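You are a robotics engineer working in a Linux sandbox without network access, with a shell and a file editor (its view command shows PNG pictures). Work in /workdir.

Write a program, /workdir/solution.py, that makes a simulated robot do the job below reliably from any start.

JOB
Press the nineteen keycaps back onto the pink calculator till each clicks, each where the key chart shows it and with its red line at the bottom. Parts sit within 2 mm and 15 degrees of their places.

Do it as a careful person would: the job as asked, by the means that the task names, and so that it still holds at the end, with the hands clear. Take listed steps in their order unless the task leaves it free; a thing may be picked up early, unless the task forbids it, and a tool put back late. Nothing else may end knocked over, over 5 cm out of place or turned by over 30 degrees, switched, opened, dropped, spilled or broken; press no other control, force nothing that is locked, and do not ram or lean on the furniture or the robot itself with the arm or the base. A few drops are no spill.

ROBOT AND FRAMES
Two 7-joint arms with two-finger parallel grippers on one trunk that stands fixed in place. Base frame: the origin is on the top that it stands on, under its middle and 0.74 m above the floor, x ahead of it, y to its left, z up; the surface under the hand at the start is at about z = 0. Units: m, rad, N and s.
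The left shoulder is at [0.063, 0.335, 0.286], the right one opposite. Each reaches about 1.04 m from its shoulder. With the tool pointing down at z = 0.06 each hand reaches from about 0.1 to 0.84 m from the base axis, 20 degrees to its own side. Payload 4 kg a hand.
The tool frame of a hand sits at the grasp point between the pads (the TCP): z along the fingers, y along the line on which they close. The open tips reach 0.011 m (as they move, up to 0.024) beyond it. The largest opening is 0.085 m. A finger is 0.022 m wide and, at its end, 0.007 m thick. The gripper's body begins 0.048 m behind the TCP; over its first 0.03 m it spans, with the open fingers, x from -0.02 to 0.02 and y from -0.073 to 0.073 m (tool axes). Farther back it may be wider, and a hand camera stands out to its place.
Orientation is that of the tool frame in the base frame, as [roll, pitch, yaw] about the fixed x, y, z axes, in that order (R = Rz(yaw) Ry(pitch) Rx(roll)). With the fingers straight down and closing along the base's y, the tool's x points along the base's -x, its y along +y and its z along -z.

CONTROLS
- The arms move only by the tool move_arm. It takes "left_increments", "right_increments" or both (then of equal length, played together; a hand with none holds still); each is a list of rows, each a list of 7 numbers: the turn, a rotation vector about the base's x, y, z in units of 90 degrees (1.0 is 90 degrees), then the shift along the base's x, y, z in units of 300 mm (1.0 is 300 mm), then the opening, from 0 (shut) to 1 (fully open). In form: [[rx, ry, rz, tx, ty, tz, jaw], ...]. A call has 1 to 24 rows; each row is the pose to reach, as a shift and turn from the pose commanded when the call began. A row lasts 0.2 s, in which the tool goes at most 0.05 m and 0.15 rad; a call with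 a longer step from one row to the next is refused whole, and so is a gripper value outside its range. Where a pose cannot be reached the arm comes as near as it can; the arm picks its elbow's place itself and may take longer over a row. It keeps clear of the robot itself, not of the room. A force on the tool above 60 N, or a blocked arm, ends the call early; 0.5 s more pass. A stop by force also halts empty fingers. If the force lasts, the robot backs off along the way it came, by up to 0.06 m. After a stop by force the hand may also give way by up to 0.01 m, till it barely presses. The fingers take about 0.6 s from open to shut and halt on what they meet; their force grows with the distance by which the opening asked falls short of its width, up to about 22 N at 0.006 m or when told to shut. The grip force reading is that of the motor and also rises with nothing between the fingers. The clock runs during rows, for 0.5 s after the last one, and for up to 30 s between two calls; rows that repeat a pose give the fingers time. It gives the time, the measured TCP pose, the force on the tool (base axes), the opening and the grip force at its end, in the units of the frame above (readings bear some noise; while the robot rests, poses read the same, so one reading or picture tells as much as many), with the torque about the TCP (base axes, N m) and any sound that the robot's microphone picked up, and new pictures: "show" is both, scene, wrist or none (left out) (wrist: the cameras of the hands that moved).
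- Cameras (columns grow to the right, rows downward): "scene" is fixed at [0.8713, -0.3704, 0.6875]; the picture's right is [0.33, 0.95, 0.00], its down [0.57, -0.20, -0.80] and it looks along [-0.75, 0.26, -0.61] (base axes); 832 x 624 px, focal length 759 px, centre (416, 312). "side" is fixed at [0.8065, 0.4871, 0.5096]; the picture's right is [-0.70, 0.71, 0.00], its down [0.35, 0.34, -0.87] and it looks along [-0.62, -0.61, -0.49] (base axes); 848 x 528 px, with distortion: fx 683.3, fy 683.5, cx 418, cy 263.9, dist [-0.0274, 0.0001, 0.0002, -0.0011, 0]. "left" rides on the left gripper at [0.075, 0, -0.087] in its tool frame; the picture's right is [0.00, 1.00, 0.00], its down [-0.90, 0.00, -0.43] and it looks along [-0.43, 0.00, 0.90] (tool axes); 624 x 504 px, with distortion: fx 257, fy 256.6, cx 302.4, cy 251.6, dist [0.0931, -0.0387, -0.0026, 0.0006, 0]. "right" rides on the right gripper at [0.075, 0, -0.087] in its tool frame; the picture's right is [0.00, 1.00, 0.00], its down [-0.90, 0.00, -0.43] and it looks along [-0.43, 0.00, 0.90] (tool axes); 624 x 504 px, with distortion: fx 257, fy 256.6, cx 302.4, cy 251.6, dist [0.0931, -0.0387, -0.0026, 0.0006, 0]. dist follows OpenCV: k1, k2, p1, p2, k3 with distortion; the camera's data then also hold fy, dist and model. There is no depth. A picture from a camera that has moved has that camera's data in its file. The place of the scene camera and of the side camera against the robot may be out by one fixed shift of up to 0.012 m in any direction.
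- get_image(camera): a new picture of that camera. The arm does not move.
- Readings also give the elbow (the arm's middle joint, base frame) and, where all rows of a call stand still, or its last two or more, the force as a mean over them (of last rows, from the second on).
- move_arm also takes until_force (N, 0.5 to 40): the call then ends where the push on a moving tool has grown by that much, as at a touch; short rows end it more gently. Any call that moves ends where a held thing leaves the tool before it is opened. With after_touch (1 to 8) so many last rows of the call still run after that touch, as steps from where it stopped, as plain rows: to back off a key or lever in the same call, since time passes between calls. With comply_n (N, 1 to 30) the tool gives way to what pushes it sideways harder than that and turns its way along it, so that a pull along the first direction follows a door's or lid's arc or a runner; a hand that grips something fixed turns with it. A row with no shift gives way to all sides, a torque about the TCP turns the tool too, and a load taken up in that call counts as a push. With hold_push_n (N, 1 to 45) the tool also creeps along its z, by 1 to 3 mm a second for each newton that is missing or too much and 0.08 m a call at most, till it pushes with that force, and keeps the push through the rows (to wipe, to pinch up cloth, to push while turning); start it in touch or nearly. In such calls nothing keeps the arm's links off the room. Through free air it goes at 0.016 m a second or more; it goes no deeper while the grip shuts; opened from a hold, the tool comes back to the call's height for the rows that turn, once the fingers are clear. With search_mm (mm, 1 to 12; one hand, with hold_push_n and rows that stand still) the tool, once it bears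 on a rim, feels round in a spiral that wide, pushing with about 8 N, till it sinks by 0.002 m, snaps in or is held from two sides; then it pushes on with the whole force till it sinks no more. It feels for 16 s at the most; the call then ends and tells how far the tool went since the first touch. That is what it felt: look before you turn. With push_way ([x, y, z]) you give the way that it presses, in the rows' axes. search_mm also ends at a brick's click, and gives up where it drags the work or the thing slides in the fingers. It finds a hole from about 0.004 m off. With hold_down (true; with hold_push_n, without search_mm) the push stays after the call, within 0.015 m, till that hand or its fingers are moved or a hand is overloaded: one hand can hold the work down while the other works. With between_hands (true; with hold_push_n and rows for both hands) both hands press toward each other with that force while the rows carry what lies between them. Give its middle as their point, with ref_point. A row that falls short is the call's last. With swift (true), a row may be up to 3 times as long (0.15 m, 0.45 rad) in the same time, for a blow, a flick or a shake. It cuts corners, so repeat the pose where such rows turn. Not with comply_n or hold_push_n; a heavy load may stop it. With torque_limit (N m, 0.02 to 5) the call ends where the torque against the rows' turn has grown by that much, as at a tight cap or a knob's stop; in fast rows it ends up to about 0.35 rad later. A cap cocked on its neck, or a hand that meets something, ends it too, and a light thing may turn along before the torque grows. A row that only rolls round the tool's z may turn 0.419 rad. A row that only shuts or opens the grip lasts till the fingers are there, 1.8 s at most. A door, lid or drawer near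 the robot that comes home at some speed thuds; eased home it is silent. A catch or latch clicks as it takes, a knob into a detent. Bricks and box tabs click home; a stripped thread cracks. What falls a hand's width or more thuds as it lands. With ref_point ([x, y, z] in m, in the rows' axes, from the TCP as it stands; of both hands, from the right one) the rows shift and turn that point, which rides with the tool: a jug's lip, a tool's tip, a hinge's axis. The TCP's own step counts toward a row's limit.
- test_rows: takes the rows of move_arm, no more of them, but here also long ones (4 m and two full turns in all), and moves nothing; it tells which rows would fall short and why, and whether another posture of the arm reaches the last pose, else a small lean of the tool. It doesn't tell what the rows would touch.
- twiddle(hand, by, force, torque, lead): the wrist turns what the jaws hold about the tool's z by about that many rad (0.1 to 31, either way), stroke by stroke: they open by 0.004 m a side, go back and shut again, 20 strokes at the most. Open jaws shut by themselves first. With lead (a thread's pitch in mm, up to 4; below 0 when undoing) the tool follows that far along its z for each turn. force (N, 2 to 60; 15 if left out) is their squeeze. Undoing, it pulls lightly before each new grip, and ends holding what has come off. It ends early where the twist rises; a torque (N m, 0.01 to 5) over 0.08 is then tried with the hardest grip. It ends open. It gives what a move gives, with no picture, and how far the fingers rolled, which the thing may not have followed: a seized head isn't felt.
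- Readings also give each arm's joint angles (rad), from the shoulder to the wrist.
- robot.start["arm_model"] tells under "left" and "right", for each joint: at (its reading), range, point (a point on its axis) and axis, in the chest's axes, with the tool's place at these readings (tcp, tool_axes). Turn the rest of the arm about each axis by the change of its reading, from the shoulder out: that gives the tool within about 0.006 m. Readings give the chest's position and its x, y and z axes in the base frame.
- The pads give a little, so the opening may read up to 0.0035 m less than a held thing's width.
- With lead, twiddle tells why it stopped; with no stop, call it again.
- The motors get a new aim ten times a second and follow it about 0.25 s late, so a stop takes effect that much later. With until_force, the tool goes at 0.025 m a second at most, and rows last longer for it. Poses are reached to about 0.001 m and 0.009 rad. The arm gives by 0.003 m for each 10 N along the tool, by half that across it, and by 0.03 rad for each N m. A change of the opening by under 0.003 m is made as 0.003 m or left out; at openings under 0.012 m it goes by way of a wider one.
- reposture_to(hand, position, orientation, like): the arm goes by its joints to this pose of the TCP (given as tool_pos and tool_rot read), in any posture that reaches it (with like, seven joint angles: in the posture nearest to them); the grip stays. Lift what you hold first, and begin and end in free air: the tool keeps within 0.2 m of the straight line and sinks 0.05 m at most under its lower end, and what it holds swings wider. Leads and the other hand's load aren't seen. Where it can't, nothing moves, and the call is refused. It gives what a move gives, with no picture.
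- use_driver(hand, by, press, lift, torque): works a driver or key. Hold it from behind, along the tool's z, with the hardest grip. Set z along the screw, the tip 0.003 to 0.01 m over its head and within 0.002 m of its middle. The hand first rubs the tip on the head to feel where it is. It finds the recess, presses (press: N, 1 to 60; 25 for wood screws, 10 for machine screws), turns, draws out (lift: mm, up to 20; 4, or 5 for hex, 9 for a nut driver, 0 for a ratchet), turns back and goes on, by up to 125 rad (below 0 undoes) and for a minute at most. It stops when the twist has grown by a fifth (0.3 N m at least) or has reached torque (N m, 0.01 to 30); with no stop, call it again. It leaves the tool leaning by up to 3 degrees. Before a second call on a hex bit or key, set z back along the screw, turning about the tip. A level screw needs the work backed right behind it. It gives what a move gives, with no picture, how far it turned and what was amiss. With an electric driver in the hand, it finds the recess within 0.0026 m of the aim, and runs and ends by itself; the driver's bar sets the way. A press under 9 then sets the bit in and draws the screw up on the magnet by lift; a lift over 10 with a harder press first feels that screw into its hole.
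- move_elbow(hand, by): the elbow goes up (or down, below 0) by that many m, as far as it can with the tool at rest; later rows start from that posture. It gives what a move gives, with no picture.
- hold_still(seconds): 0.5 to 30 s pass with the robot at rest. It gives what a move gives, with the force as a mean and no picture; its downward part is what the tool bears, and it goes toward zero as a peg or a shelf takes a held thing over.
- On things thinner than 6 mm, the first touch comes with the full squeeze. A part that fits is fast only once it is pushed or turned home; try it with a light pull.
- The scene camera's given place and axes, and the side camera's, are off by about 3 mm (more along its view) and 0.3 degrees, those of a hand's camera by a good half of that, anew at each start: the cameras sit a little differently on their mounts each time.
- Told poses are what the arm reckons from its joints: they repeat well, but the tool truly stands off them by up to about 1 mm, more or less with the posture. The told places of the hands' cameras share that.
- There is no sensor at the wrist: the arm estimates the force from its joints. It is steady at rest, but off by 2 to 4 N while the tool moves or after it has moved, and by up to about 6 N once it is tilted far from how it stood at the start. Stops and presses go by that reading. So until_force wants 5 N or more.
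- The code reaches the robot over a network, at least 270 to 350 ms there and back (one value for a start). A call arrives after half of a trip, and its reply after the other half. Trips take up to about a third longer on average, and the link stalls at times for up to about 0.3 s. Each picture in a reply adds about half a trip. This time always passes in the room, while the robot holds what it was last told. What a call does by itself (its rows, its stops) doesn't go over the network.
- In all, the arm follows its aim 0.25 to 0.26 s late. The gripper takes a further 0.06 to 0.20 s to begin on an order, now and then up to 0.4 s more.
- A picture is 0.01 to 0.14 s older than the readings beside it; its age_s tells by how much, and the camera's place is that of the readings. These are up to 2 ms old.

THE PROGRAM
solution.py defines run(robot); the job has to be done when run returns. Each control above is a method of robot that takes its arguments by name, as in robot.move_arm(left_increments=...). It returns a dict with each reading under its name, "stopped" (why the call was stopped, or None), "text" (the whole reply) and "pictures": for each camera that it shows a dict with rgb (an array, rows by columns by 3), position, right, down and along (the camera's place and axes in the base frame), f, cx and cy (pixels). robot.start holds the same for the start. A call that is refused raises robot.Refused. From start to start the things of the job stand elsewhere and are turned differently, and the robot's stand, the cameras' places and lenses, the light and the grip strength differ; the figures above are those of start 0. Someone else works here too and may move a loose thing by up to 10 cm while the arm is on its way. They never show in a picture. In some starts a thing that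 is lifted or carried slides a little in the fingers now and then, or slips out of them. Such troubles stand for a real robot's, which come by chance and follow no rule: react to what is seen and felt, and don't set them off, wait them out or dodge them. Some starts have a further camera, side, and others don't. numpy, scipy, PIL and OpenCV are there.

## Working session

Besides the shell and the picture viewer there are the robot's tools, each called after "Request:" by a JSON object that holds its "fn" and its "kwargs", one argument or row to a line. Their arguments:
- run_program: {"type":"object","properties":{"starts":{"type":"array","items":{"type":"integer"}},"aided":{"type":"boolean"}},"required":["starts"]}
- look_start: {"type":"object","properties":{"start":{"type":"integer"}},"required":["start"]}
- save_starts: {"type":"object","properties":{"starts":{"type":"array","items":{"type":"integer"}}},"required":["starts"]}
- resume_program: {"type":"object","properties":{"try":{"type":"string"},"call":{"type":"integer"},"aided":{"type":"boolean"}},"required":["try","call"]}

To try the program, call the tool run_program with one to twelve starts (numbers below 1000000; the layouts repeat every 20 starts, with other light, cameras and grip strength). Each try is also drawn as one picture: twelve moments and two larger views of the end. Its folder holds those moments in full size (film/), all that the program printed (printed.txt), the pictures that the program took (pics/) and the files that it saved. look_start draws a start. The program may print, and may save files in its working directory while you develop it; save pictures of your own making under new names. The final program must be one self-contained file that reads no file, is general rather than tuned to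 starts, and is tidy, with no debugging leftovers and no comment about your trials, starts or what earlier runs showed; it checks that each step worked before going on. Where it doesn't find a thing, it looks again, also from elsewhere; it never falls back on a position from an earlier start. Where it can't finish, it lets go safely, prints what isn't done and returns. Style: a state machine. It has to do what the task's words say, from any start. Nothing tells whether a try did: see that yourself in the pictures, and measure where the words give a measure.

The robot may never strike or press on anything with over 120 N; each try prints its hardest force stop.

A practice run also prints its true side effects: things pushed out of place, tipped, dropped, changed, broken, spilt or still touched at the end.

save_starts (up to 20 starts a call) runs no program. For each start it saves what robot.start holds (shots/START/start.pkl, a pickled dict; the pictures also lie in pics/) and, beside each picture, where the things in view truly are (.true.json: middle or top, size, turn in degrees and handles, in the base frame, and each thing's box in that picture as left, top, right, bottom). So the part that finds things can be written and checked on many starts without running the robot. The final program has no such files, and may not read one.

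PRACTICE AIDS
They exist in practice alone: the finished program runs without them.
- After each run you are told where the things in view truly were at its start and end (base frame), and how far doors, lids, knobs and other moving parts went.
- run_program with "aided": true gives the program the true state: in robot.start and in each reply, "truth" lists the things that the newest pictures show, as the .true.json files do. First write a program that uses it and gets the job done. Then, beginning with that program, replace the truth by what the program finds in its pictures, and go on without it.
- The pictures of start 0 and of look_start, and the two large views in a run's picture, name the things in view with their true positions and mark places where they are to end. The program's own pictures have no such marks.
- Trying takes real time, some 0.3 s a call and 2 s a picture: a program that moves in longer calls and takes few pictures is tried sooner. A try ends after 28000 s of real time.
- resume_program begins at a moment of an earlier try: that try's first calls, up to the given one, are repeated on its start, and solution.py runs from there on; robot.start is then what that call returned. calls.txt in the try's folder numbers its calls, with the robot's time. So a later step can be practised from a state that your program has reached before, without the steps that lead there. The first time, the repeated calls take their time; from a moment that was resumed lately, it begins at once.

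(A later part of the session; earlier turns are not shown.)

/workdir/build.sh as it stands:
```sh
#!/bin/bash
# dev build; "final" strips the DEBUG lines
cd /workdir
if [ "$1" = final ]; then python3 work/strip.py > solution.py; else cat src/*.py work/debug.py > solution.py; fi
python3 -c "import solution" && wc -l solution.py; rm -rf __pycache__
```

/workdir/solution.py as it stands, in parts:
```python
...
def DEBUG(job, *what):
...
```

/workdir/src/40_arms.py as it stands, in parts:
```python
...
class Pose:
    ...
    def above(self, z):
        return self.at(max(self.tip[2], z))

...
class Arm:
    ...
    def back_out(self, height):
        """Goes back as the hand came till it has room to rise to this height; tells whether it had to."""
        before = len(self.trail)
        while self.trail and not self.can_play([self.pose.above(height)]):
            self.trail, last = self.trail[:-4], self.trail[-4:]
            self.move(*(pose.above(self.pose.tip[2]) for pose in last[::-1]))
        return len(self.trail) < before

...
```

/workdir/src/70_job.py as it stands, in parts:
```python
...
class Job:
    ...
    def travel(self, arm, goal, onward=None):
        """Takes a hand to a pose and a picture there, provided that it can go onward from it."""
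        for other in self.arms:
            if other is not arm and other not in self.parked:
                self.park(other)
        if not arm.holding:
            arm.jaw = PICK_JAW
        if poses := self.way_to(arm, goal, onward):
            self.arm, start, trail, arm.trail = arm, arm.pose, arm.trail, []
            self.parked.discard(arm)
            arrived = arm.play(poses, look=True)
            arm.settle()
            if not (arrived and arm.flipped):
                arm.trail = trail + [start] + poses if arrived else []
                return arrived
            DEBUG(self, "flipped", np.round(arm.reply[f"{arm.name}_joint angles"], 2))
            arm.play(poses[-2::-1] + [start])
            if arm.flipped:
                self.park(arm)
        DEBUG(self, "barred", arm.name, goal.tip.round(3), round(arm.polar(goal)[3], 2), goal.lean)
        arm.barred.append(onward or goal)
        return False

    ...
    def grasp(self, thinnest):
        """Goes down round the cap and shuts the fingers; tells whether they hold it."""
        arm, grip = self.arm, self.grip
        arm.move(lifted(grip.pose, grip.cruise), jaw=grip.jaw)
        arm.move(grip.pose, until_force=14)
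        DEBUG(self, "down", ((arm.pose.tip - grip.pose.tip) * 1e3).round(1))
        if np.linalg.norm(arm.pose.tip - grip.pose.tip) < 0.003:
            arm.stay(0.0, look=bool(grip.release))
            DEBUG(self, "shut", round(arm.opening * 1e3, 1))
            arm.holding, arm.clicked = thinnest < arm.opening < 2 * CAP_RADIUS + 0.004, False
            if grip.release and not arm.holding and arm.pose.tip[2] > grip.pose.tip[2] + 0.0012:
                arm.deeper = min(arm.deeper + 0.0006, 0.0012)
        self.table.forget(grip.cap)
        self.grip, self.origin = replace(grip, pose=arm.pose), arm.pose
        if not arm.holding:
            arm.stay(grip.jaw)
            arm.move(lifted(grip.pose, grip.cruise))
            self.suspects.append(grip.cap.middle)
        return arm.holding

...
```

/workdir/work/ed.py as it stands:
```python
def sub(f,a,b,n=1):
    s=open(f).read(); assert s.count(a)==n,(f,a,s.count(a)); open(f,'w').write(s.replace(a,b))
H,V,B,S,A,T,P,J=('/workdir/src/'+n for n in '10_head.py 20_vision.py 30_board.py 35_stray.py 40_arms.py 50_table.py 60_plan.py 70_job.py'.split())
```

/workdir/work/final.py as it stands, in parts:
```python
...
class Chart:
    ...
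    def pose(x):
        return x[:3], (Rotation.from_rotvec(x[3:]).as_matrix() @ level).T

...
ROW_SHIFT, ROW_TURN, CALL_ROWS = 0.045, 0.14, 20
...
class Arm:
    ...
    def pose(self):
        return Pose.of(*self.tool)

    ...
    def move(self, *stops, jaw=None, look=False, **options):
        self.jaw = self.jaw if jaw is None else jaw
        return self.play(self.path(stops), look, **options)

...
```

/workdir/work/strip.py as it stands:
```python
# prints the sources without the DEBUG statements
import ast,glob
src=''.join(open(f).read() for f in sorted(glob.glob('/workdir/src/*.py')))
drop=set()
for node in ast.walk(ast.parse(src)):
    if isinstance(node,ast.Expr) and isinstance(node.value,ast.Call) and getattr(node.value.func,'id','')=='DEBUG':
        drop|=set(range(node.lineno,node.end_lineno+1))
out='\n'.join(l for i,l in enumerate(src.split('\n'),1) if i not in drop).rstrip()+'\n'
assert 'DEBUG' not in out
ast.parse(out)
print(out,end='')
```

```bash
cd /workdir/work; cat > e71.py <<'EOF'
from ed import *
sub(J,"""            self.arm, start, trail, arm.trail = arm, arm.pose, arm.trail, []
""","""            self.arm, start = arm, arm.pose
            trail, arm.trail = arm.trail[-CALL_ROWS:] + [start] + poses, []
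""")
sub(J,"arm.trail = trail + [start] + poses if arrived else []","arm.trail = trail if arrived else []")
sub(A,"""            self.trail, last = self.trail[:-4], self.trail[-4:]
            self.move(*(pose.above(self.pose.tip[2]) for pose in last[::-1]))
""","""            DEBUG(None, "back_out", len(self.trail))
            went = self.move(*(pose.above(self.pose.tip[2]) for pose in self.trail[:-5:-1]))
            self.trail = self.trail[:-4] if went else []
""")
sub(J,"""                arm.deeper = min(arm.deeper + 0.0006, 0.0012)
""","""                arm.deeper = min(arm.deeper + 0.0006, 0.0012)
                DEBUG(self, "deeper", arm.deeper)
""")
EOF
PYTHONPATH=. python3 e71.py; cd ..; ./build.sh; python3 work/strip.py > work/final.py; python3 work/lint.py; awk 'length>120' work/final.py; cp solution.py work/solution_034.py
```

```text
1956 solution.py
unused top run
unused local find_standing cost
undefined set()
```

Request:
{"fn": "run_program", "kwargs": {
  "starts": [70,92,93,94,95,96,97,98,99,100,101,102]
}}

```text
start 70: the program ran to its end; ended at 786 s after 449 calls; force stops 0; side effects: none; picture: runs/034_start70/film.png
truly, at the start (base frame, m): desk calculator middle [0.22, 0.033, 0.018], turned -90.0 degrees; keycap middle [0.287, -0.145, 0.006], turned -62.0 degrees; keycap middle [0.235, 0.149, 0.006], turned -130.0 degrees; keycap middle [0.191, 0.214, 0.006], turned -80.0 degrees; keycap middle [0.273, -0.096, 0.006], turned -93.0 degrees; keycap middle [0.157, 0.264, 0.006], turned -119.0 degrees; keycap middle [0.155, 0.155, 0.006], turned -106.0 degrees; keycap middle [0.232, 0.319, 0.006], turned 115.0 degrees; keycap middle [0.179, -0.136, 0.006], turned -61.0 degrees; keycap middle [0.29, 0.158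, 0.006], turned -54.0 degrees; keycap middle [0.28, 0.209, 0.006], turned -85.0 degrees; keycap middle [0.23, 0.198, 0.006], turned -88.0 degrees; keycap middle [0.21, -0.198, 0.006], turned -70.0 degrees; keycap middle [0.318, 0.248, 0.006], turned 176.0 degrees; keycap middle [0.323, -0.215, 0.006], turned -90.0 degrees; keycap middle [0.224, -0.102, 0.006], turned -95.0 degrees
truly, at the end (base frame, m): desk calculator middle [0.165, 0.047, 0.018], turned -89.0 degrees; keycap middle [0.183, 0.075, 0.026], turned -87.0 degrees; keycap middle [0.184, 0.048, 0.026], turned -90.0 degrees; keycap middle [0.184, 0.021, 0.026], turned -88.0 degrees; keycap middle [0.185, -0.006, 0.026], turned -88.0 degrees; keycap middle [0.155, 0.101, 0.026], turned -89.0 degrees; keycap middle [0.156, 0.074, 0.026], turned -89.0 degrees; keycap middle [0.157, 0.047, 0.026], turned -89.0 degrees; keycap middle [0.157, 0.02, 0.026], turned -87.0 degrees; keycap middle [0.158, -0.007, 0.026], turned -91.0 degrees; keycap middle [0.128, 0.101, 0.026], turned -89.0 degrees; keycap middle [0.129, 0.074, 0.026], turned -88.0 degrees; keycap middle [0.13, 0.047, 0.026], turned -90.0 degrees; keycap middle [0.13, 0.02, 0.026], turned -88.0 degrees; keycap middle [0.131, -0.007, 0.026], turned -88.0 degrees; keycap middle [0.101, 0.1, 0.026], turned -89.0 degrees
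A cap has slipped out of the fingers and is looked for.
All caps have clicked home and match the chart.

start 92: the program ran to its end; ended at 646 s after 390 calls; force stops 0; side effects: none; picture: runs/034_start92/film.png
truly, at the start (base frame, m): desk calculator middle [0.281, -0.031, 0.018], turned -92.0 degrees; keycap middle [0.226, -0.159, 0.006], turned 27.0 degrees; keycap middle [0.338, 0.144, 0.006], turned -123.0 degrees; keycap middle [0.208, 0.149, 0.006], turned -80.0 degrees; keycap middle [0.344, -0.147, 0.006], turned -94.0 degrees; keycap middle [0.271, 0.111, 0.006], turned 73.0 degrees; keycap middle [0.219, 0.088, 0.006], turned -100.0 degrees; keycap middle [0.316, 0.279, 0.006], turned -33.0 degrees; keycap middle [0.231, -0.216, 0.006], turned 89.0 degrees; keycap middle [0.328, 0.087, 0.006], turned -108.0 degrees; keycap middle [0.388, 0.123, 0.006], turned -132.0 degrees; keycap middle [0.224, 0.19, 0.006], turned -70.0 degrees; keycap middle [0.33, -0.198, 0.006], turned -22.0 degrees; keycap middle [0.281, 0.158, 0.006], turned -70.0 degrees; keycap middle [0.352, -0.284, 0.006], turned 62.0 degrees; keycap middle [0.306, -0.152, 0.006], turned -105.0 degrees
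truly, at the end (base frame, m): desk calculator middle [0.282, -0.031, 0.018], turned -92.0 degrees; keycap middle [0.301, -0.005, 0.026], turned -93.0 degrees; keycap middle [0.301, -0.032, 0.026], turned -93.0 degrees; keycap middle [0.3, -0.059, 0.026], turned -91.0 degrees; keycap middle [0.299, -0.086, 0.026], turned -91.0 degrees; keycap middle [0.275, 0.023, 0.026], turned -91.0 degrees; keycap middle [0.274, -0.004, 0.026], turned -92.0 degrees; keycap middle [0.274, -0.031, 0.026], turned -91.0 degrees; keycap middle [0.273, -0.058, 0.026], turned -90.0 degrees; keycap middle [0.272, -0.085, 0.026], turned -91.0 degrees; keycap middle [0.248, 0.024, 0.026], turned -93.0 degrees; keycap middle [0.248, -0.003, 0.026], turned -92.0 degrees; keycap middle [0.247, -0.03, 0.026], turned -91.0 degrees; keycap middle [0.246, -0.057, 0.026], turned -91.0 degrees; keycap middle [0.245, -0.084, 0.026], turned -90.0 degrees; keycap middle [0.221, 0.025, 0.026], turned -92.0 degrees
All caps have clicked home and match the chart.

start 93: the program ran to its end; ended at 595 s after 370 calls; force stops 0; side effects: none; picture: runs/034_start93/film.png
truly, at the start (base frame, m): desk calculator middle [0.266, 0.038, 0.018], turned -92.0 degrees; keycap middle [0.225, -0.085, 0.006], turned -103.0 degrees; keycap middle [0.274, 0.146, 0.006], turned -123.0 degrees; keycap middle [0.291, 0.232, 0.006], turned 92.0 degrees; keycap middle [0.349, -0.073, 0.006], turned -98.0 degrees; keycap middle [0.223, 0.25, 0.006], turned -95.0 degrees; keycap middle [0.23, 0.148, 0.006], turned -115.0 degrees; keycap middle [0.215, 0.309, 0.006], turned -19.0 degrees; keycap middle [0.229, -0.135, 0.006], turned 22.0 degrees; keycap middle [0.321, 0.155, 0.006],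 turned -55.0 degrees; keycap middle [0.361, 0.202, 0.006], turned -32.0 degrees; keycap middle [0.25, 0.211, 0.006], turned 79.0 degrees; keycap middle [0.244, -0.183, 0.006], turned -10.0 degrees; keycap middle [0.279, 0.284, 0.006], turned 113.0 degrees; keycap middle [0.36, -0.209, 0.006], turned -12.0 degrees; keycap middle [0.274, -0.085, 0.006], turned -102.0 degrees
truly, at the end (base frame, m): desk calculator middle [0.271, 0.038, 0.018], turned -92.0 degrees; keycap middle [0.291, 0.064, 0.026], turned -92.0 degrees; keycap middle [0.29, 0.037, 0.026], turned -93.0 degrees; keycap middle [0.289, 0.01, 0.026], turned -92.0 degrees; keycap middle [0.288, -0.017, 0.026], turned -93.0 degrees; keycap middle [0.265, 0.092, 0.026], turned -91.0 degrees; keycap middle [0.264, 0.065, 0.026], turned -91.0 degrees; keycap middle [0.263, 0.038, 0.026], turned -91.0 degrees; keycap middle [0.262, 0.011, 0.026], turned -94.0 degrees; keycap middle [0.261, -0.016, 0.026], turned -93.0 degrees; keycap middle [0.238, 0.093, 0.026], turned -91.0 degrees; keycap middle [0.237, 0.066, 0.026], turned -89.0 degrees; keycap middle [0.236, 0.039, 0.026], turned -92.0 degrees; keycap middle [0.235, 0.012, 0.026], turned -94.0 degrees; keycap middle [0.234, -0.015, 0.026], turned -92.0 degrees; keycap middle [0.211, 0.094, 0.026], turned -93.0 degrees
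All caps have clicked home and match the chart.

start 94: the program ran to its end; ended at 681 s after 415 calls; force stops 0; side effects: none; picture: runs/034_start94/film.png
truly, at the start (base frame, m): desk calculator middle [0.225, 0.025, 0.018], turned -97.0 degrees; keycap middle [0.182, -0.098, 0.006], turned -102.0 degrees; keycap middle [0.228, 0.154, 0.006], turned -127.0 degrees; keycap middle [0.179, 0.208, 0.006], turned -70.0 degrees; keycap middle [0.27, -0.094, 0.006], turned -96.0 degrees; keycap middle [0.18, 0.266, 0.006], turned -106.0 degrees; keycap middle [0.179, 0.14, 0.006], turned -124.0 degrees; keycap middle [0.301, 0.342, 0.006], turned -34.0 degrees; keycap middle [0.176, -0.145, 0.006], turned -126.0 degrees; keycap middle [0.272, 0.164, 0.006], turned -59.0 degrees; keycap middle [0.325, 0.216, 0.006], turned -67.0 degrees; keycap middle [0.22, 0.204, 0.006], turned -72.0 degrees; keycap middle [0.158, -0.23, 0.006], turned -137.0 degrees; keycap middle [0.236, 0.273, 0.006], turned 128.0 degrees; keycap middle [0.269, -0.233, 0.006], turned -176.0 degrees; keycap middle [0.225, -0.092, 0.006], turned -107.0 degrees
truly, at the end (base frame, m): desk calculator middle [0.222, 0.021, 0.018], turned -96.0 degrees; keycap middle [0.244, 0.046, 0.026], turned -96.0 degrees; keycap middle [0.241, 0.019, 0.026], turned -96.0 degrees; keycap middle [0.238, -0.008, 0.026], turned -97.0 degrees; keycap middle [0.236, -0.035, 0.026], turned -98.0 degrees; keycap middle [0.22, 0.075, 0.026], turned -96.0 degrees; keycap middle [0.217, 0.049, 0.026], turned -95.0 degrees; keycap middle [0.214, 0.022, 0.026], turned -97.0 degrees; keycap middle [0.212, -0.005, 0.026], turned -95.0 degrees; keycap middle [0.209, -0.032, 0.026],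 turned -92.0 degrees; keycap middle [0.193, 0.078, 0.026], turned -97.0 degrees; keycap middle [0.19, 0.051, 0.026], turned -95.0 degrees; keycap middle [0.187, 0.024, 0.026], turned -96.0 degrees; keycap middle [0.185, -0.002, 0.026], turned -98.0 degrees; keycap middle [0.182, -0.029, 0.026], turned -95.0 degrees; keycap middle [0.166, 0.081, 0.026], turned -94.0 degrees
A cap has slipped out of the fingers and is looked for.
All caps have clicked home and match the chart.

start 95: the program ran to its end; ended at 644 s after 382 calls; force stops 0; side effects: none; picture: runs/034_start95/film.png
truly, at the start (base frame, m): desk calculator middle [0.28, -0.02, 0.018], turned -90.0 degrees; keycap middle [0.206, -0.127, 0.006], turned -96.0 degrees; keycap middle [0.278, 0.1, 0.006], turned -122.0 degrees; keycap middle [0.213, 0.153, 0.006], turned -87.0 degrees; keycap middle [0.323, -0.126, 0.006], turned -143.0 degrees; keycap middle [0.232, 0.239, 0.006], turned -142.0 degrees; keycap middle [0.23, 0.092, 0.006], turned -100.0 degrees; keycap middle [0.256, 0.348, 0.006], turned -111.0 degrees; keycap middle [0.206, -0.188, 0.006], turned -30.0 degrees; keycap middle [0.341, 0.105, 0.006], turned -58.0 degrees; keycap middle [0.374, 0.171, 0.006], turned -59.0 degrees; keycap middle [0.289, 0.167, 0.006], turned -94.0 degrees; keycap middle [0.362, -0.291, 0.006], turned -28.0 degrees; keycap middle [0.228, 0.196, 0.006], turned 77.0 degrees; keycap middle [0.358, -0.239, 0.006], turned -71.0 degrees; keycap middle [0.277, -0.139, 0.006], turned -106.0 degrees
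truly, at the end (base frame, m): desk calculator middle [0.279, -0.021, 0.018], turned -90.0 degrees; keycap middle [0.298, 0.006, 0.026], turned -90.0 degrees; keycap middle [0.298, -0.021, 0.026], turned -89.0 degrees; keycap middle [0.298, -0.048, 0.026], turned -89.0 degrees; keycap middle [0.298, -0.075, 0.026], turned -89.0 degrees; keycap middle [0.271, 0.033, 0.026], turned -90.0 degrees; keycap middle [0.271, 0.006, 0.026], turned -89.0 degrees; keycap middle [0.271, -0.021, 0.026], turned -90.0 degrees; keycap middle [0.271, -0.048, 0.026], turned -89.0 degrees; keycap middle [0.271, -0.075, 0.026], turned -90.0 degrees; keycap middle [0.244, 0.033, 0.026], turned -89.0 degrees; keycap middle [0.244, 0.006, 0.026], turned -90.0 degrees; keycap middle [0.244, -0.021, 0.026], turned -88.0 degrees; keycap middle [0.244, -0.048, 0.026], turned -89.0 degrees; keycap middle [0.244, -0.075, 0.026], turned -91.0 degrees; keycap middle [0.217, 0.033, 0.026], turned -90.0 degrees
All caps have clicked home and match the chart.

start 96: the program ran to its end; ended at 904 s after 506 calls; force stops 0; side effects: none; picture: runs/034_start96/film.png
truly, at the start (base frame, m): desk calculator middle [0.263, -0.008, 0.018], turned -86.0 degrees; keycap middle [0.21, -0.143, 0.006], turned -76.0 degrees; keycap middle [0.304, 0.104, 0.006], turned -129.0 degrees; keycap middle [0.217, 0.164, 0.006], turned -90.0 degrees; keycap middle [0.352, -0.138, 0.006], turned 167.0 degrees; keycap middle [0.226, 0.204, 0.006], turned -120.0 degrees; keycap middle [0.213, 0.116, 0.006], turned -115.0 degrees; keycap middle [0.243, 0.254, 0.006], turned 77.0 degrees; keycap middle [0.223, -0.187, 0.006], turned 64.0 degrees; keycap middle [0.367, 0.114, 0.006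], turned 72.0 degrees; keycap middle [0.371, 0.161, 0.006], turned -174.0 degrees; keycap middle [0.26, 0.099, 0.006], turned -70.0 degrees; keycap middle [0.339, -0.286, 0.006], turned -55.0 degrees; keycap middle [0.273, 0.182, 0.006], turned -109.0 degrees; keycap middle [0.384, -0.18, 0.006], turned 126.0 degrees; keycap middle [0.282, -0.155, 0.006], turned -87.0 degrees
truly, at the end (base frame, m): desk calculator middle [0.262, -0.011, 0.018], turned -86.0 degrees; keycap middle [0.279, 0.018, 0.026], turned -85.0 degrees; keycap middle [0.281, -0.009, 0.026], turned -86.0 degrees; keycap middle [0.283, -0.036, 0.026], turned -84.0 degrees; keycap middle [0.285, -0.063, 0.026], turned -85.0 degrees; keycap middle [0.25, 0.043, 0.026], turned -88.0 degrees; keycap middle [0.252, 0.016, 0.026], turned -87.0 degrees; keycap middle [0.254, -0.011, 0.026], turned -86.0 degrees; keycap middle [0.256, -0.038, 0.026], turned -86.0 degrees; keycap middle [0.258, -0.065, 0.026], turned -85.0 degrees; keycap middle [0.223, 0.041, 0.026], turned -86.0 degrees; keycap middle [0.225, 0.014, 0.026], turned -87.0 degrees; keycap middle [0.227, -0.013, 0.026], turned -86.0 degrees; keycap middle [0.229, -0.04, 0.026], turned -87.0 degrees; keycap middle [0.231, -0.067, 0.026], turned -85.0 degrees; keycap middle [0.196, 0.039, 0.026], turned -85.0 degrees
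All caps have clicked home and match the chart.

start 97: the program ran to its end; ended at 611 s after 386 calls; force stops 0; side effects: none; picture: runs/034_start97/film.png
truly, at the start (base frame, m): desk calculator middle [0.223, 0.031, 0.018], turned -89.0 degrees; keycap middle [0.165, -0.093, 0.006], turned -96.0 degrees; keycap middle [0.229, 0.153, 0.006], turned -157.0 degrees; keycap middle [0.184, 0.201, 0.006], turned 175.0 degrees; keycap middle [0.303, -0.086, 0.006], turned -98.0 degrees; keycap middle [0.167, 0.3, 0.006], turned -102.0 degrees; keycap middle [0.168, 0.151, 0.006], turned -80.0 degrees; keycap middle [0.206, 0.417, 0.006], turned 74.0 degrees; keycap middle [0.179, -0.156, 0.006], turned -72.0 degrees; keycap middle [0.281, 0.16, 0.006], turned -68.0 degrees; keycap middle [0.272, 0.219, 0.006], turned 66.0 degrees; keycap middle [0.23, 0.196, 0.006], turned -87.0 degrees; keycap middle [0.171, -0.216, 0.006], turned -111.0 degrees; keycap middle [0.246, 0.266, 0.006], turned 117.0 degrees; keycap middle [0.255, -0.199, 0.006], turned -76.0 degrees; keycap middle [0.227, -0.083, 0.006], turned -69.0 degrees
truly, at the end (base frame, m): desk calculator middle [0.221, 0.031, 0.018], turned -89.0 degrees; keycap middle [0.239, 0.058, 0.026], turned -88.0 degrees; keycap middle [0.24, 0.031, 0.026], turned -90.0 degrees; keycap middle [0.24, 0.004, 0.026], turned -92.0 degrees; keycap middle [0.241, -0.023, 0.026], turned -89.0 degrees; keycap middle [0.211, 0.085, 0.026], turned -88.0 degrees; keycap middle [0.212, 0.058, 0.026], turned -86.0 degrees; keycap middle [0.213, 0.031, 0.026], turned -88.0 degrees; keycap middle [0.213, 0.004, 0.026], turned -89.0 degrees; keycap middle [0.214, -0.023, 0.026], turned -90.0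 degrees; keycap middle [0.184, 0.084, 0.026], turned -89.0 degrees; keycap middle [0.185, 0.057, 0.026], turned -89.0 degrees; keycap middle [0.186, 0.03, 0.026], turned -88.0 degrees; keycap middle [0.186, 0.003, 0.026], turned -93.0 degrees; keycap middle [0.187, -0.024, 0.026], turned -89.0 degrees; keycap middle [0.157, 0.083, 0.026], turned -87.0 degrees
All caps have clicked home and match the chart.

start 98: the program ran to its end; ended at 645 s after 401 calls; force stops 0; side effects: none; picture: runs/034_start98/film.png
truly, at the start (base frame, m): desk calculator middle [0.273, 0.017, 0.018], turned -87.0 degrees; keycap middle [0.214, -0.092, 0.006], turned -93.0 degrees; keycap middle [0.272, 0.13, 0.006], turned -107.0 degrees; keycap middle [0.233, 0.213, 0.006], turned -65.0 degrees; keycap middle [0.324, -0.095, 0.006], turned -96.0 degrees; keycap middle [0.216, 0.267, 0.006], turned 34.0 degrees; keycap middle [0.208, 0.152, 0.006], turned -91.0 degrees; keycap middle [0.354, 0.364, 0.006], turned 175.0 degrees; keycap middle [0.207, -0.143, 0.006], turned -58.0 degrees; keycap middle [0.333, 0.141, 0.006], turned -163.0 degrees; keycap middle [0.337, 0.185, 0.006], turned -66.0 degrees; keycap middle [0.375, 0.195, 0.006], turned -87.0 degrees; keycap middle [0.213, -0.214, 0.006], turned -56.0 degrees; keycap middle [0.27, 0.299, 0.006], turned -81.0 degrees; keycap middle [0.334, -0.208, 0.006], turned 114.0 degrees; keycap middle [0.255, -0.103, 0.006], turned -98.0 degrees
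truly, at the end (base frame, m): desk calculator middle [0.269, 0.013, 0.018], turned -85.0 degrees; keycap middle [0.286, 0.042, 0.026], turned -85.0 degrees; keycap middle [0.288, 0.015, 0.026], turned -86.0 degrees; keycap middle [0.29, -0.012, 0.026], turned -85.0 degrees; keycap middle [0.293, -0.039, 0.026], turned -85.0 degrees; keycap middle [0.257, 0.066, 0.026], turned -85.0 degrees; keycap middle [0.259, 0.039, 0.026], turned -86.0 degrees; keycap middle [0.261, 0.013, 0.026], turned -83.0 degrees; keycap middle [0.264, -0.014, 0.026], turned -87.0 degrees; keycap middle [0.266, -0.041, 0.026], turned -85.0 degrees; keycap middle [0.23, 0.064, 0.026], turned -84.0 degrees; keycap middle [0.232, 0.037, 0.026], turned -87.0 degrees; keycap middle [0.234, 0.01, 0.026], turned -86.0 degrees; keycap middle [0.237, -0.017, 0.026], turned -85.0 degrees; keycap middle [0.239, -0.044, 0.026], turned -85.0 degrees; keycap middle [0.203, 0.062, 0.026], turned -84.0 degrees
A cap has slipped out of the fingers and is looked for.
All caps have clicked home and match the chart.

start 99: the program ran to its end; ended at 871 s after 510 calls; force stops 0; side effects: none; picture: runs/034_start99/film.png
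truly, at the start (base frame, m): desk calculator middle [0.207, 0.027, 0.018], turned -78.0 degrees; keycap middle [0.188, -0.089, 0.006], turned -86.0 degrees; keycap middle [0.238, 0.166, 0.006], turned -115.0 degrees; keycap middle [0.189, 0.205, 0.006], turned -77.0 degrees; keycap middle [0.271, -0.108, 0.006], turned -84.0 degrees; keycap middle [0.162, 0.29, 0.006], turned -130.0 degrees; keycap middle [0.158, 0.151, 0.006], turned -87.0 degrees; keycap middle [0.239, 0.338, 0.006], turned 167.0 degrees; keycap middle [0.168, -0.142, 0.006], turned 34.0 degrees; keycap middle [0.28, 0.153, 0.006], turned -69.0 degrees; keycap middle [0.301, 0.2, 0.006], turned -146.0 degrees; keycap middle [0.244, 0.211, 0.006], turned -88.0 degrees; keycap middle [0.176, -0.194, 0.006], turned -71.0 degrees; keycap middle [0.188, 0.248, 0.006], turned -94.0 degrees; keycap middle [0.271, -0.193, 0.006], turned 44.0 degrees; keycap middle [0.23, -0.094, 0.006], turned -111.0 degrees
truly, at the end (base frame, m): desk calculator middle [0.208, 0.031, 0.018], turned -78.0 degrees; keycap middle [0.221, 0.062, 0.026], turned -79.0 degrees; keycap middle [0.227, 0.035, 0.026], turned -78.0 degrees; keycap middle [0.232, 0.009, 0.026], turned -79.0 degrees; keycap middle [0.237, -0.018, 0.026], turned -79.0 degrees; keycap middle [0.189, 0.083, 0.026], turned -79.0 degrees; keycap middle [0.195, 0.056, 0.026], turned -79.0 degrees; keycap middle [0.2, 0.03, 0.026], turned -78.0 degrees; keycap middle [0.206, 0.003, 0.026], turned -79.0 degrees; keycap middle [0.211, -0.023, 0.026], turned -80.0 degrees; keycap middle [0.163, 0.077, 0.026], turned -79.0 degrees; keycap middle [0.168, 0.051, 0.026], turned -79.0 degrees; keycap middle [0.174, 0.024, 0.026], turned -79.0 degrees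; keycap middle [0.179, -0.002, 0.026], turned -79.0 degrees; keycap middle [0.185, -0.029, 0.026], turned -77.0 degrees; keycap middle [0.137, 0.072, 0.026], turned -78.0 degrees
A cap has slipped out of the fingers and is looked for.
All caps have clicked home and match the chart.

start 100: the program ran to its end; ended at 594 s after 358 calls; force stops 0; side effects: none; picture: runs/034_start100/film.png
truly, at the start (base frame, m): desk calculator middle [0.254, -0.029, 0.018], turned -95.0 degrees; keycap middle [0.237, -0.142, 0.006], turned -101.0 degrees; keycap middle [0.282, 0.098, 0.006], turned -113.0 degrees; keycap middle [0.213, 0.142, 0.006], turned -74.0 degrees; keycap middle [0.34, -0.147, 0.006], turned -93.0 degrees; keycap middle [0.236, 0.212, 0.006], turned -41.0 degrees; keycap middle [0.229, 0.087, 0.006], turned -115.0 degrees; keycap middle [0.225, 0.305, 0.006], turned -147.0 degrees; keycap middle [0.23, -0.199, 0.006], turned -55.0 degrees; keycap middle [0.349, 0.084, 0.006], turned -178.0 degrees; keycap middle [0.343, 0.13, 0.006], turned -84.0 degrees; keycap middle [0.261, 0.148, 0.006], turned 44.0 degrees; keycap middle [0.215, -0.25, 0.006], turned -87.0 degrees; keycap middle [0.31, 0.234, 0.006], turned -81.0 degrees; keycap middle [0.346, -0.241, 0.006], turned -33.0 degrees; keycap middle [0.302, -0.145, 0.006], turned -103.0 degrees
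truly, at the end (base frame, m): desk calculator middle [0.253, -0.029, 0.018], turned -95.0 degrees; keycap middle [0.275, -0.004, 0.026], turned -96.0 degrees; keycap middle [0.272, -0.031, 0.026], turned -95.0 degrees; keycap middle [0.27, -0.058, 0.026], turned -97.0 degrees; keycap middle [0.267, -0.085, 0.026], turned -96.0 degrees; keycap middle [0.25, 0.025, 0.026], turned -96.0 degrees; keycap middle [0.248, -0.002, 0.026], turned -94.0 degrees; keycap middle [0.245, -0.028, 0.026], turned -93.0 degrees; keycap middle [0.243, -0.055, 0.026], turned -93.0 degrees; keycap middle [0.241, -0.082, 0.026], turned -99.0 degrees; keycap middle [0.223, 0.028, 0.026], turned -96.0 degrees; keycap middle [0.221, 0.001, 0.026], turned -95.0 degrees; keycap middle [0.218, -0.026, 0.026], turned -94.0 degrees; keycap middle [0.216, -0.053, 0.026], turned -96.0 degrees; keycap middle [0.214, -0.08, 0.026], turned -96.0 degrees; keycap middle [0.196, 0.03, 0.026], turned -95.0 degrees
A cap has slipped out of the fingers and is looked for.
All caps have clicked home and match the chart.

start 101: the program ran to its end; ended at 776 s after 434 calls; force stops 0; side effects: none; picture: runs/034_start101/film.png
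truly, at the start (base frame, m): desk calculator middle [0.23, 0.03, 0.018], turned -90.0 degrees; keycap middle [0.162, -0.097, 0.006], turned 173.0 degrees; keycap middle [0.228, 0.15, 0.006], turned -122.0 degrees; keycap middle [0.277, 0.222, 0.006], turned -91.0 degrees; keycap middle [0.283, -0.086, 0.006], turned -140.0 degrees; keycap middle [0.239, 0.294, 0.006], turned 102.0 degrees; keycap middle [0.166, 0.158, 0.006], turned -109.0 degrees; keycap middle [0.198, 0.345, 0.006], turned -44.0 degrees; keycap middle [0.169, -0.168, 0.006], turned -48.0 degrees; keycap middle [0.275, 0.15, 0.006], turned 88.0 degrees; keycap middle [0.316, 0.189, 0.006], turned -90.0 degrees; keycap middle [0.155, 0.231, 0.006], turned -92.0 degrees; keycap middle [0.165, -0.216, 0.006], turned -57.0 degrees; keycap middle [0.232, 0.23, 0.006], turned -86.0 degrees; keycap middle [0.273, -0.183, 0.006], turned 53.0 degrees; keycap middle [0.272, -0.136, 0.006], turned -110.0 degrees
truly, at the end (base frame, m): desk calculator middle [0.229, 0.028, 0.018], turned -90.0 degrees; keycap middle [0.248, 0.055, 0.026], turned -90.0 degrees; keycap middle [0.248, 0.028, 0.026], turned -91.0 degrees; keycap middle [0.248, 0.001, 0.026], turned -88.0 degrees; keycap middle [0.248, -0.026, 0.026], turned -87.0 degrees; keycap middle [0.221, 0.082, 0.026], turned -90.0 degrees; keycap middle [0.221, 0.055, 0.026], turned -89.0 degrees; keycap middle [0.221, 0.028, 0.026], turned -91.0 degrees; keycap middle [0.221, 0.001, 0.026], turned -90.0 degrees; keycap middle [0.221, -0.026, 0.026], turned -90.0 degrees; keycap middle [0.194, 0.082, 0.026], turned -89.0 degrees; keycap middle [0.194, 0.055, 0.026], turned -91.0 degrees; keycap middle [0.194, 0.028, 0.026], turned -89.0 degrees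; keycap middle [0.194, 0.001, 0.026], turned -90.0 degrees; keycap middle [0.194, -0.026, 0.026], turned -90.0 degrees; keycap middle [0.167, 0.082, 0.026], turned -89.0 degrees
A cap has slipped out of the fingers and is looked for.
All caps have clicked home and match the chart.

start 102: the program ran to its end; ended at 715 s after 431 calls; force stops 0; side effects: none; picture: runs/034_start102/film.png
truly, at the start (base frame, m): desk calculator middle [0.196, 0.021, 0.018], turned -92.0 degrees; keycap middle [0.163, -0.092, 0.006], turned -106.0 degrees; keycap middle [0.231, 0.128, 0.006], turned -121.0 degrees; keycap middle [0.176, 0.19, 0.006], turned -83.0 degrees; keycap middle [0.287, -0.088, 0.006], turned -89.0 degrees; keycap middle [0.157, 0.255, 0.006], turned -131.0 degrees; keycap middle [0.168, 0.147, 0.006], turned -90.0 degrees; keycap middle [0.157, 0.375, 0.006], turned -65.0 degrees; keycap middle [0.162, -0.154, 0.006], turned 89.0 degrees; keycap middle [0.287, 0.16, 0.006], turned -72.0 degrees; keycap middle [0.272, 0.209, 0.006], turned 3.0 degrees; keycap middle [0.213, 0.189, 0.006], turned -87.0 degrees; keycap middle [0.173, -0.208, 0.006], turned -58.0 degrees; keycap middle [0.314, 0.321, 0.006], turned -93.0 degrees; keycap middle [0.295, -0.219, 0.006], turned -113.0 degrees; keycap middle [0.228, -0.091, 0.006], turned -107.0 degrees
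truly, at the end (base frame, m): desk calculator middle [0.195, 0.021, 0.018], turned -92.0 degrees; keycap middle [0.215, 0.047, 0.026], turned -92.0 degrees; keycap middle [0.214, 0.02, 0.026], turned -92.0 degrees; keycap middle [0.213, -0.007, 0.026], turned -92.0 degrees; keycap middle [0.212, -0.034, 0.026], turned -93.0 degrees; keycap middle [0.19, 0.075, 0.026], turned -90.0 degrees; keycap middle [0.188, 0.048, 0.026], turned -94.0 degrees; keycap middle [0.187, 0.021, 0.026], turned -94.0 degrees; keycap middle [0.186, -0.006, 0.026], turned -91.0 degrees; keycap middle [0.185, -0.033, 0.026], turned -93.0 degrees; keycap middle [0.163, 0.076, 0.026], turned -93.0 degrees; keycap middle [0.161, 0.049, 0.026], turned -95.0 degrees; keycap middle [0.16, 0.022, 0.026], turned -93.0 degrees; keycap middle [0.159, -0.004, 0.026], turned -93.0 degrees; keycap middle [0.158, -0.031, 0.026], turned -91.0 degrees; keycap middle [0.136, 0.078, 0.026], turned -90.0 degrees
A cap has slipped out of the fingers and is looked for.
All caps have clicked home and match the chart.
```

```bash
cd /workdir; python3 work/t62.py 034 | head -3; grep -c back_out runs/034*/debug.txt | tr '\n' ' '; echo; grep -h deeper runs/034*/debug.txt | cut -c1-120; python3 work/odd.py 034 9 | cut -c1-135
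```

```text
77 shallow picks; failed 0
fails []
70 ok []
runs/034_start100/debug.txt:0 runs/034_start101/debug.txt:0 runs/034_start102/debug.txt:0 runs/034_start70/debug.txt:0 runs/034_start92/debug.txt:0 runs/034_start93/debug.txt:0 runs/034_start94/debug.txt:0 runs/034_start95/debug.txt:0 runs/034_start96/debug.txt:0 runs/034_start97/debug.txt:0 runs/034_start98/debug.txt:0 runs/034_start99/debug.txt:0 
== 034_start100 7
 102.4 r carry>dropped | #22 [241.5 -82.7 47.8] tw5.47 op0.0 key 9 D 17 2 stopped in row 12 (right hand): the held thing left the tool;
 103.7 r dropped>examine | #22 [241.2 -82.7 75.4] tw5.47 op0.0 key 9 D 17 2
 107.9 r examine>check_seat | #24 [240.8 -81.6 48.1] tw5.33 op30.0 key 9 R 17 2
 113.5 r choose>examine | #24 [240.6 -82.1 48. ] tw5.33 op0.0 key 9 R 17 3
 124.5 r strays 3 [] | #27 [207.6 -27.3 75. ] tw2.02 op30.0 key 9 R 17 3
 124.5 r examine>choose | #27 [207.6 -27.3 75. ] tw2.02 op30.0 key 9 R 17 3
587.9 final n=20 wrong=[] maxoff=0.2 maxturn=4
== 034_start101 24
 130.1 l carry>dropped | #26 [241.1 8.9 47.7] tw1.46 op0.0 key 9 D 16 3 stopped in row 19 (left hand): the held thing left the tool; th
 131.2 l dropped>examine | #26 [241. 8.5 75. ] tw1.46 op0.0 key 9 D 16 3
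 141.8 l strays 3 [([255.0, 20.0, 25.0], [-0.19, 0.33, -0.92], 0.92)] | #29 [219.3 -3.3 75.1] tw4.80 op30.0 key 9 D 16 3
 141.8 l examine>choose | #29 [219.3 -3.3 75.1] tw4.80 op30.0 key 9 D 16 3
 141.8 l choose>rescue | #29 [219.3 -3.3 75.1] tw4.80 op30.0 key None R 16 3
 152.4 l shut 0.0 | #30 [254.4 13.9 33.3] tw5.74 op0.0 key None R 16 3
 155.7 l rescue>choose | #30 [254.9 15.7 66. ] tw5.74 op30.0 key None R 16 3
 155.7 l choose>examine | #30 [254.9 15.7 66. ] tw5.74 op30.0 key None R 16 3
 166.5 l strays 3 [([258.0, 18.0, 26.0], [-0.1, 0.06, -0.99], 0.97)] | #33 [254.3 45.7 74.9] tw2.55 op30.0 key None R 16 3
== 034_start102 10
 71.1 l carry>dropped | #17 [ 218.1 -125.6 80.8] tw4.95 op0.0 key 17 D 18 1 stopped in row 3 (left hand): the held thing left the tool;
 72.3 l dropped>examine | #17 [ 218.1 -125.5 80.8] tw4.95 op0.0 key 17 D 18 1
 82.9 l strays 3 [([224.0, 82.0, 37.0], [-0.49, -0.48, -0.72], 0.58)] | #20 [ 240.2 -113.2 75.1] tw1.72 op29.9 key 17 D 19 1
 82.9 l examine>choose | #20 [ 240.2 -113.2 75.1] tw1.72 op29.9 key 17 D 19 1
 82.9 l choose>examine | #20 [ 240.2 -113.2 75.1] tw1.72 op29.9 key 17 D 19 1
 99.7 l strays 3 [] | #23 [207. 64.1 75.4] tw5.01 op29.9 key 17 D 19 1
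 99.7 l examine>choose | #23 [207. 64.1 75.4] tw5.01 op29.9 key 17 D 19 1
 380.2 r line_up>set_down | #79 [159.6 -3.4 48.2] tw3.19 op19.5 key 13 D 8 11
 632.9 l line_up>set_down | #125 [185.8 -5.5 48.2] tw4.60 op20.0 key 8 S 1 18
== 034_start70 15
 74.9 l line_up>carry | #17 [157.4 87.6 47.7] tw4.69 op19.8 key 15 D 18 1
 74.9 l fit False False 25.4 | #17 [157.4 87.6 47.7] tw4.69 op19.8 key 15 D 18 1
 74.9 l carry>set_down | #17 [157.4 87.6 47.7] tw4.69 op19.8 key 15 D 18 1
 180.0 l line_up>set_down | #37 [129.3 20.7 47.6] tw0.92 op19.8 key 13 D 15 4
 367.4 r held 15 0.97 [ 1.4 -0.1] -2.1 | #70 [101. 99.5 47.8] tw2.22 op19.5 key 15 D 10 9
 367.4 r line_up>set_down | #70 [101. 99.5 47.8] tw2.22 op19.5 key 15 D 10 9
 480.7 r approach>choose | #92 [128. 100.1 48.4] tw5.07 op0.0 key 19 D 7 13
 505.4 l pick>dropped | #94 [ 209.7 -198.4 48.3] tw3.14 op0.0 key 12 S 6 13 stopped in row 1 (left hand): the held thing left the tool;
 506.4 l dropped>examine | #94 [ 209.7 -198.4 75.9] tw3.14 op0.0 key 12 S 6 13
== 034_start92 3
 165.3 l approach>choose | #35 [388.4 123.4 47.5] tw2.67 op30.0 15 5
 479.8 r line_up>set_down | #94 [245.5 -82.7 48.6] tw4.25 op19.5 key 14 S 4 15
639.0 final n=20 wrong=[] maxoff=0.2 maxturn=2
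== 034_start93 1
589.5 final n=20 wrong=[] maxoff=0.3 maxturn=3
== 034_start94 16
 146.2 l shut 0.0 | #32 [324.6 216.1 3.6] tw3.57 op0.0 key 10 D 16 4
 148.8 l pick>choose | #32 [324.3 215.7 48.1] tw3.57 op30.1 key 10 D 15 4
 148.8 l choose>examine | #32 [324.3 215.7 48.1] tw3.57 op30.1 key 10 D 15 4
 162.1 l strays 3 [([219.0, -18.0, 33.0], [-0.04, 0.13, 0.99], 0.93), ([206.0, -41.0, 25.0], [0.52, 0.12, -0.85], 0.71)] | #35 [324.8 2
 162.1 l examine>choose | #35 [324.8 241.3 75. ] tw1.91 op30.1 key 10 D 16 4
 162.1 l choose>examine | #35 [324.8 241.3 75. ] tw1.91 op30.1 key 10 D 16 4
 176.3 l strays 3 [] | #38 [201.9 -35.8 75. ] tw5.14 op30.1 key 10 D 16 4
 176.3 l examine>choose | #38 [201.9 -35.8 75. ] tw5.14 op30.1 key 10 D 16 4
 176.3 l choose>examine | #38 [201.9 -35.8 75. ] tw5.14 op30.1 key 10 D 16 4
== 034_start95 3
 66.6 r approach>choose | #15 [ 324.5 -126. 47.7] tw4.04 op29.9 18 1
633.2 final n=19 wrong=[] maxoff=0.3 maxturn=2
637.9 final n=18 wrong=[] maxoff=0.2 maxturn=2
== 034_start96 14
 133.8 l line_up>set_down | #27 [285.8 -62.6 47.1] tw0.83 op19.9 key 4 D 16 3
 168.5 l held 4 0.98 [ 1.3 -0.5] -0.1 | #32 [285.6 -61.7 47.2] tw0.82 op19.9 key 4 D 16 3
 168.5 l line_up>set_down | #32 [285.6 -61.7 47.2] tw0.82 op19.9 key 4 D 16 3
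 301.1 l held 9 0.97 [-1.3 -0.6] -0.2 | #57 [259.3 -62.1 47.8] tw5.67 op19.6 key 9 D 12 7
 301.1 l line_up>set_down | #57 [259.3 -62.1 47.8] tw5.67 op19.6 key 9 D 12 7
 333.9 l held 9 0.96 [-1.7 -0.9] 0.4 | #62 [258.8 -63. 48. ] tw5.68 op19.6 key 9 D 12 7
 333.9 l line_up>set_down | #62 [258.8 -63. 48. ] tw5.68 op19.6 key 9 D 12 7
 367.1 l line_up>set_down | #67 [259.7 -63.2 48. ] tw4.89 op19.6 key 9 D 12 7
 399.0 l line_up>set_down | #72 [284. -62.7 48. ] tw5.29 op19.6 key 4 D 12 7
== 034_start97 3
 146.3 l rests [(0.97, 1.7, 1), (0.97, 1.7, 1)] | #34 [242.3 58.3 48.3] tw5.28 op25.6 key 1 D 15 4
 395.8 r approach>choose | #82 [160.1 -24.3 48.4] tw4.58 op0.0 key 5 D 6 14
604.8 final n=20 wrong=[] maxoff=0.4 maxturn=5
== 034_start98 10
 230.4 l held 0 0.0 [-0.4 -0.6] 8.6 | #49 [214.9 -42.8 26.2] tw3.66 op19.5 key 19 D 12 7
 230.4 l miss inf | #49 [214.9 -42.8 26.2] tw3.66 op19.5 key 19 D 12 7
 231.9 l lower>carry | #49 [215.7 -42.7 47.8] tw3.66 op19.5 key 19 D 12 7
 233.5 l held 0 0.25 [ 1.6 -1.6] 28.0 | #50 [214. -42.7 48.2] tw3.67 op19.5 key 19 D 12 7
 233.5 l line_up>set_down | #50 [214. -42.7 48.2] tw3.67 op19.5 key 19 D 12 7
 382.1 r settle [-1.6 0.3 -0.2] [-0.005 -0.002 0.007] | #78 [207.2 48.9 79.8] tw1.15 op30.1 key 5 D 8 12
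 452.1 r carry>dropped | #93 [240.5 192.6 47.6] tw2.97 op0.0 key 5 D 5 14 stopped in row 6 (right hand): the held thing left the tool; 
 453.3 r dropped>examine | #93 [240.4 192.3 75.5] tw2.97 op0.0 key 5 D 5 14
 455.0 r examine>choose | #94 [228. 170.5 75.1] tw2.93 op30.1 key 5 D 6 14
== 034_start99 31
 211.9 l held 10 0.96 [2.3 1. ] -0.3 | #47 [162.2 71.3 47.9] tw4.76 op19.6 key 10 D 12 7
 211.9 l line_up>set_down | #47 [162.2 71.3 47.9] tw4.76 op19.6 key 10 D 12 7
 235.3 l held 10 0.95 [0.4 0.5] 9.0 | #52 [162.8 71.7 48.1] tw4.48 op19.6 key 10 D 12 7
 235.3 l line_up>carry | #52 [162.8 71.7 48.1] tw4.48 op19.6 key 10 D 12 7
 403.5 r held 7 0.96 [ 1.8 -0.4] 0.2 | #86 [202.5 25.5 48.5] tw5.50 op19.6 key 7 D 6 13
 403.5 r line_up>set_down | #86 [202.5 25.5 48.5] tw5.50 op19.6 key 7 D 6 13
 591.6 l line_up>set_down | #120 [205. 3. 48.] tw5.20 op20.0 key 8 S 1 18
 625.8 l held 8 0.99 [0.6 0.3] -18.7 | #125 [205.2 2.7 48.2] tw4.94 op20.0 key 8 S 1 18
 625.8 l line_up>carry | #125 [205.2 2.7 48.2] tw4.94 op20.0 key 8 S 1 18
```

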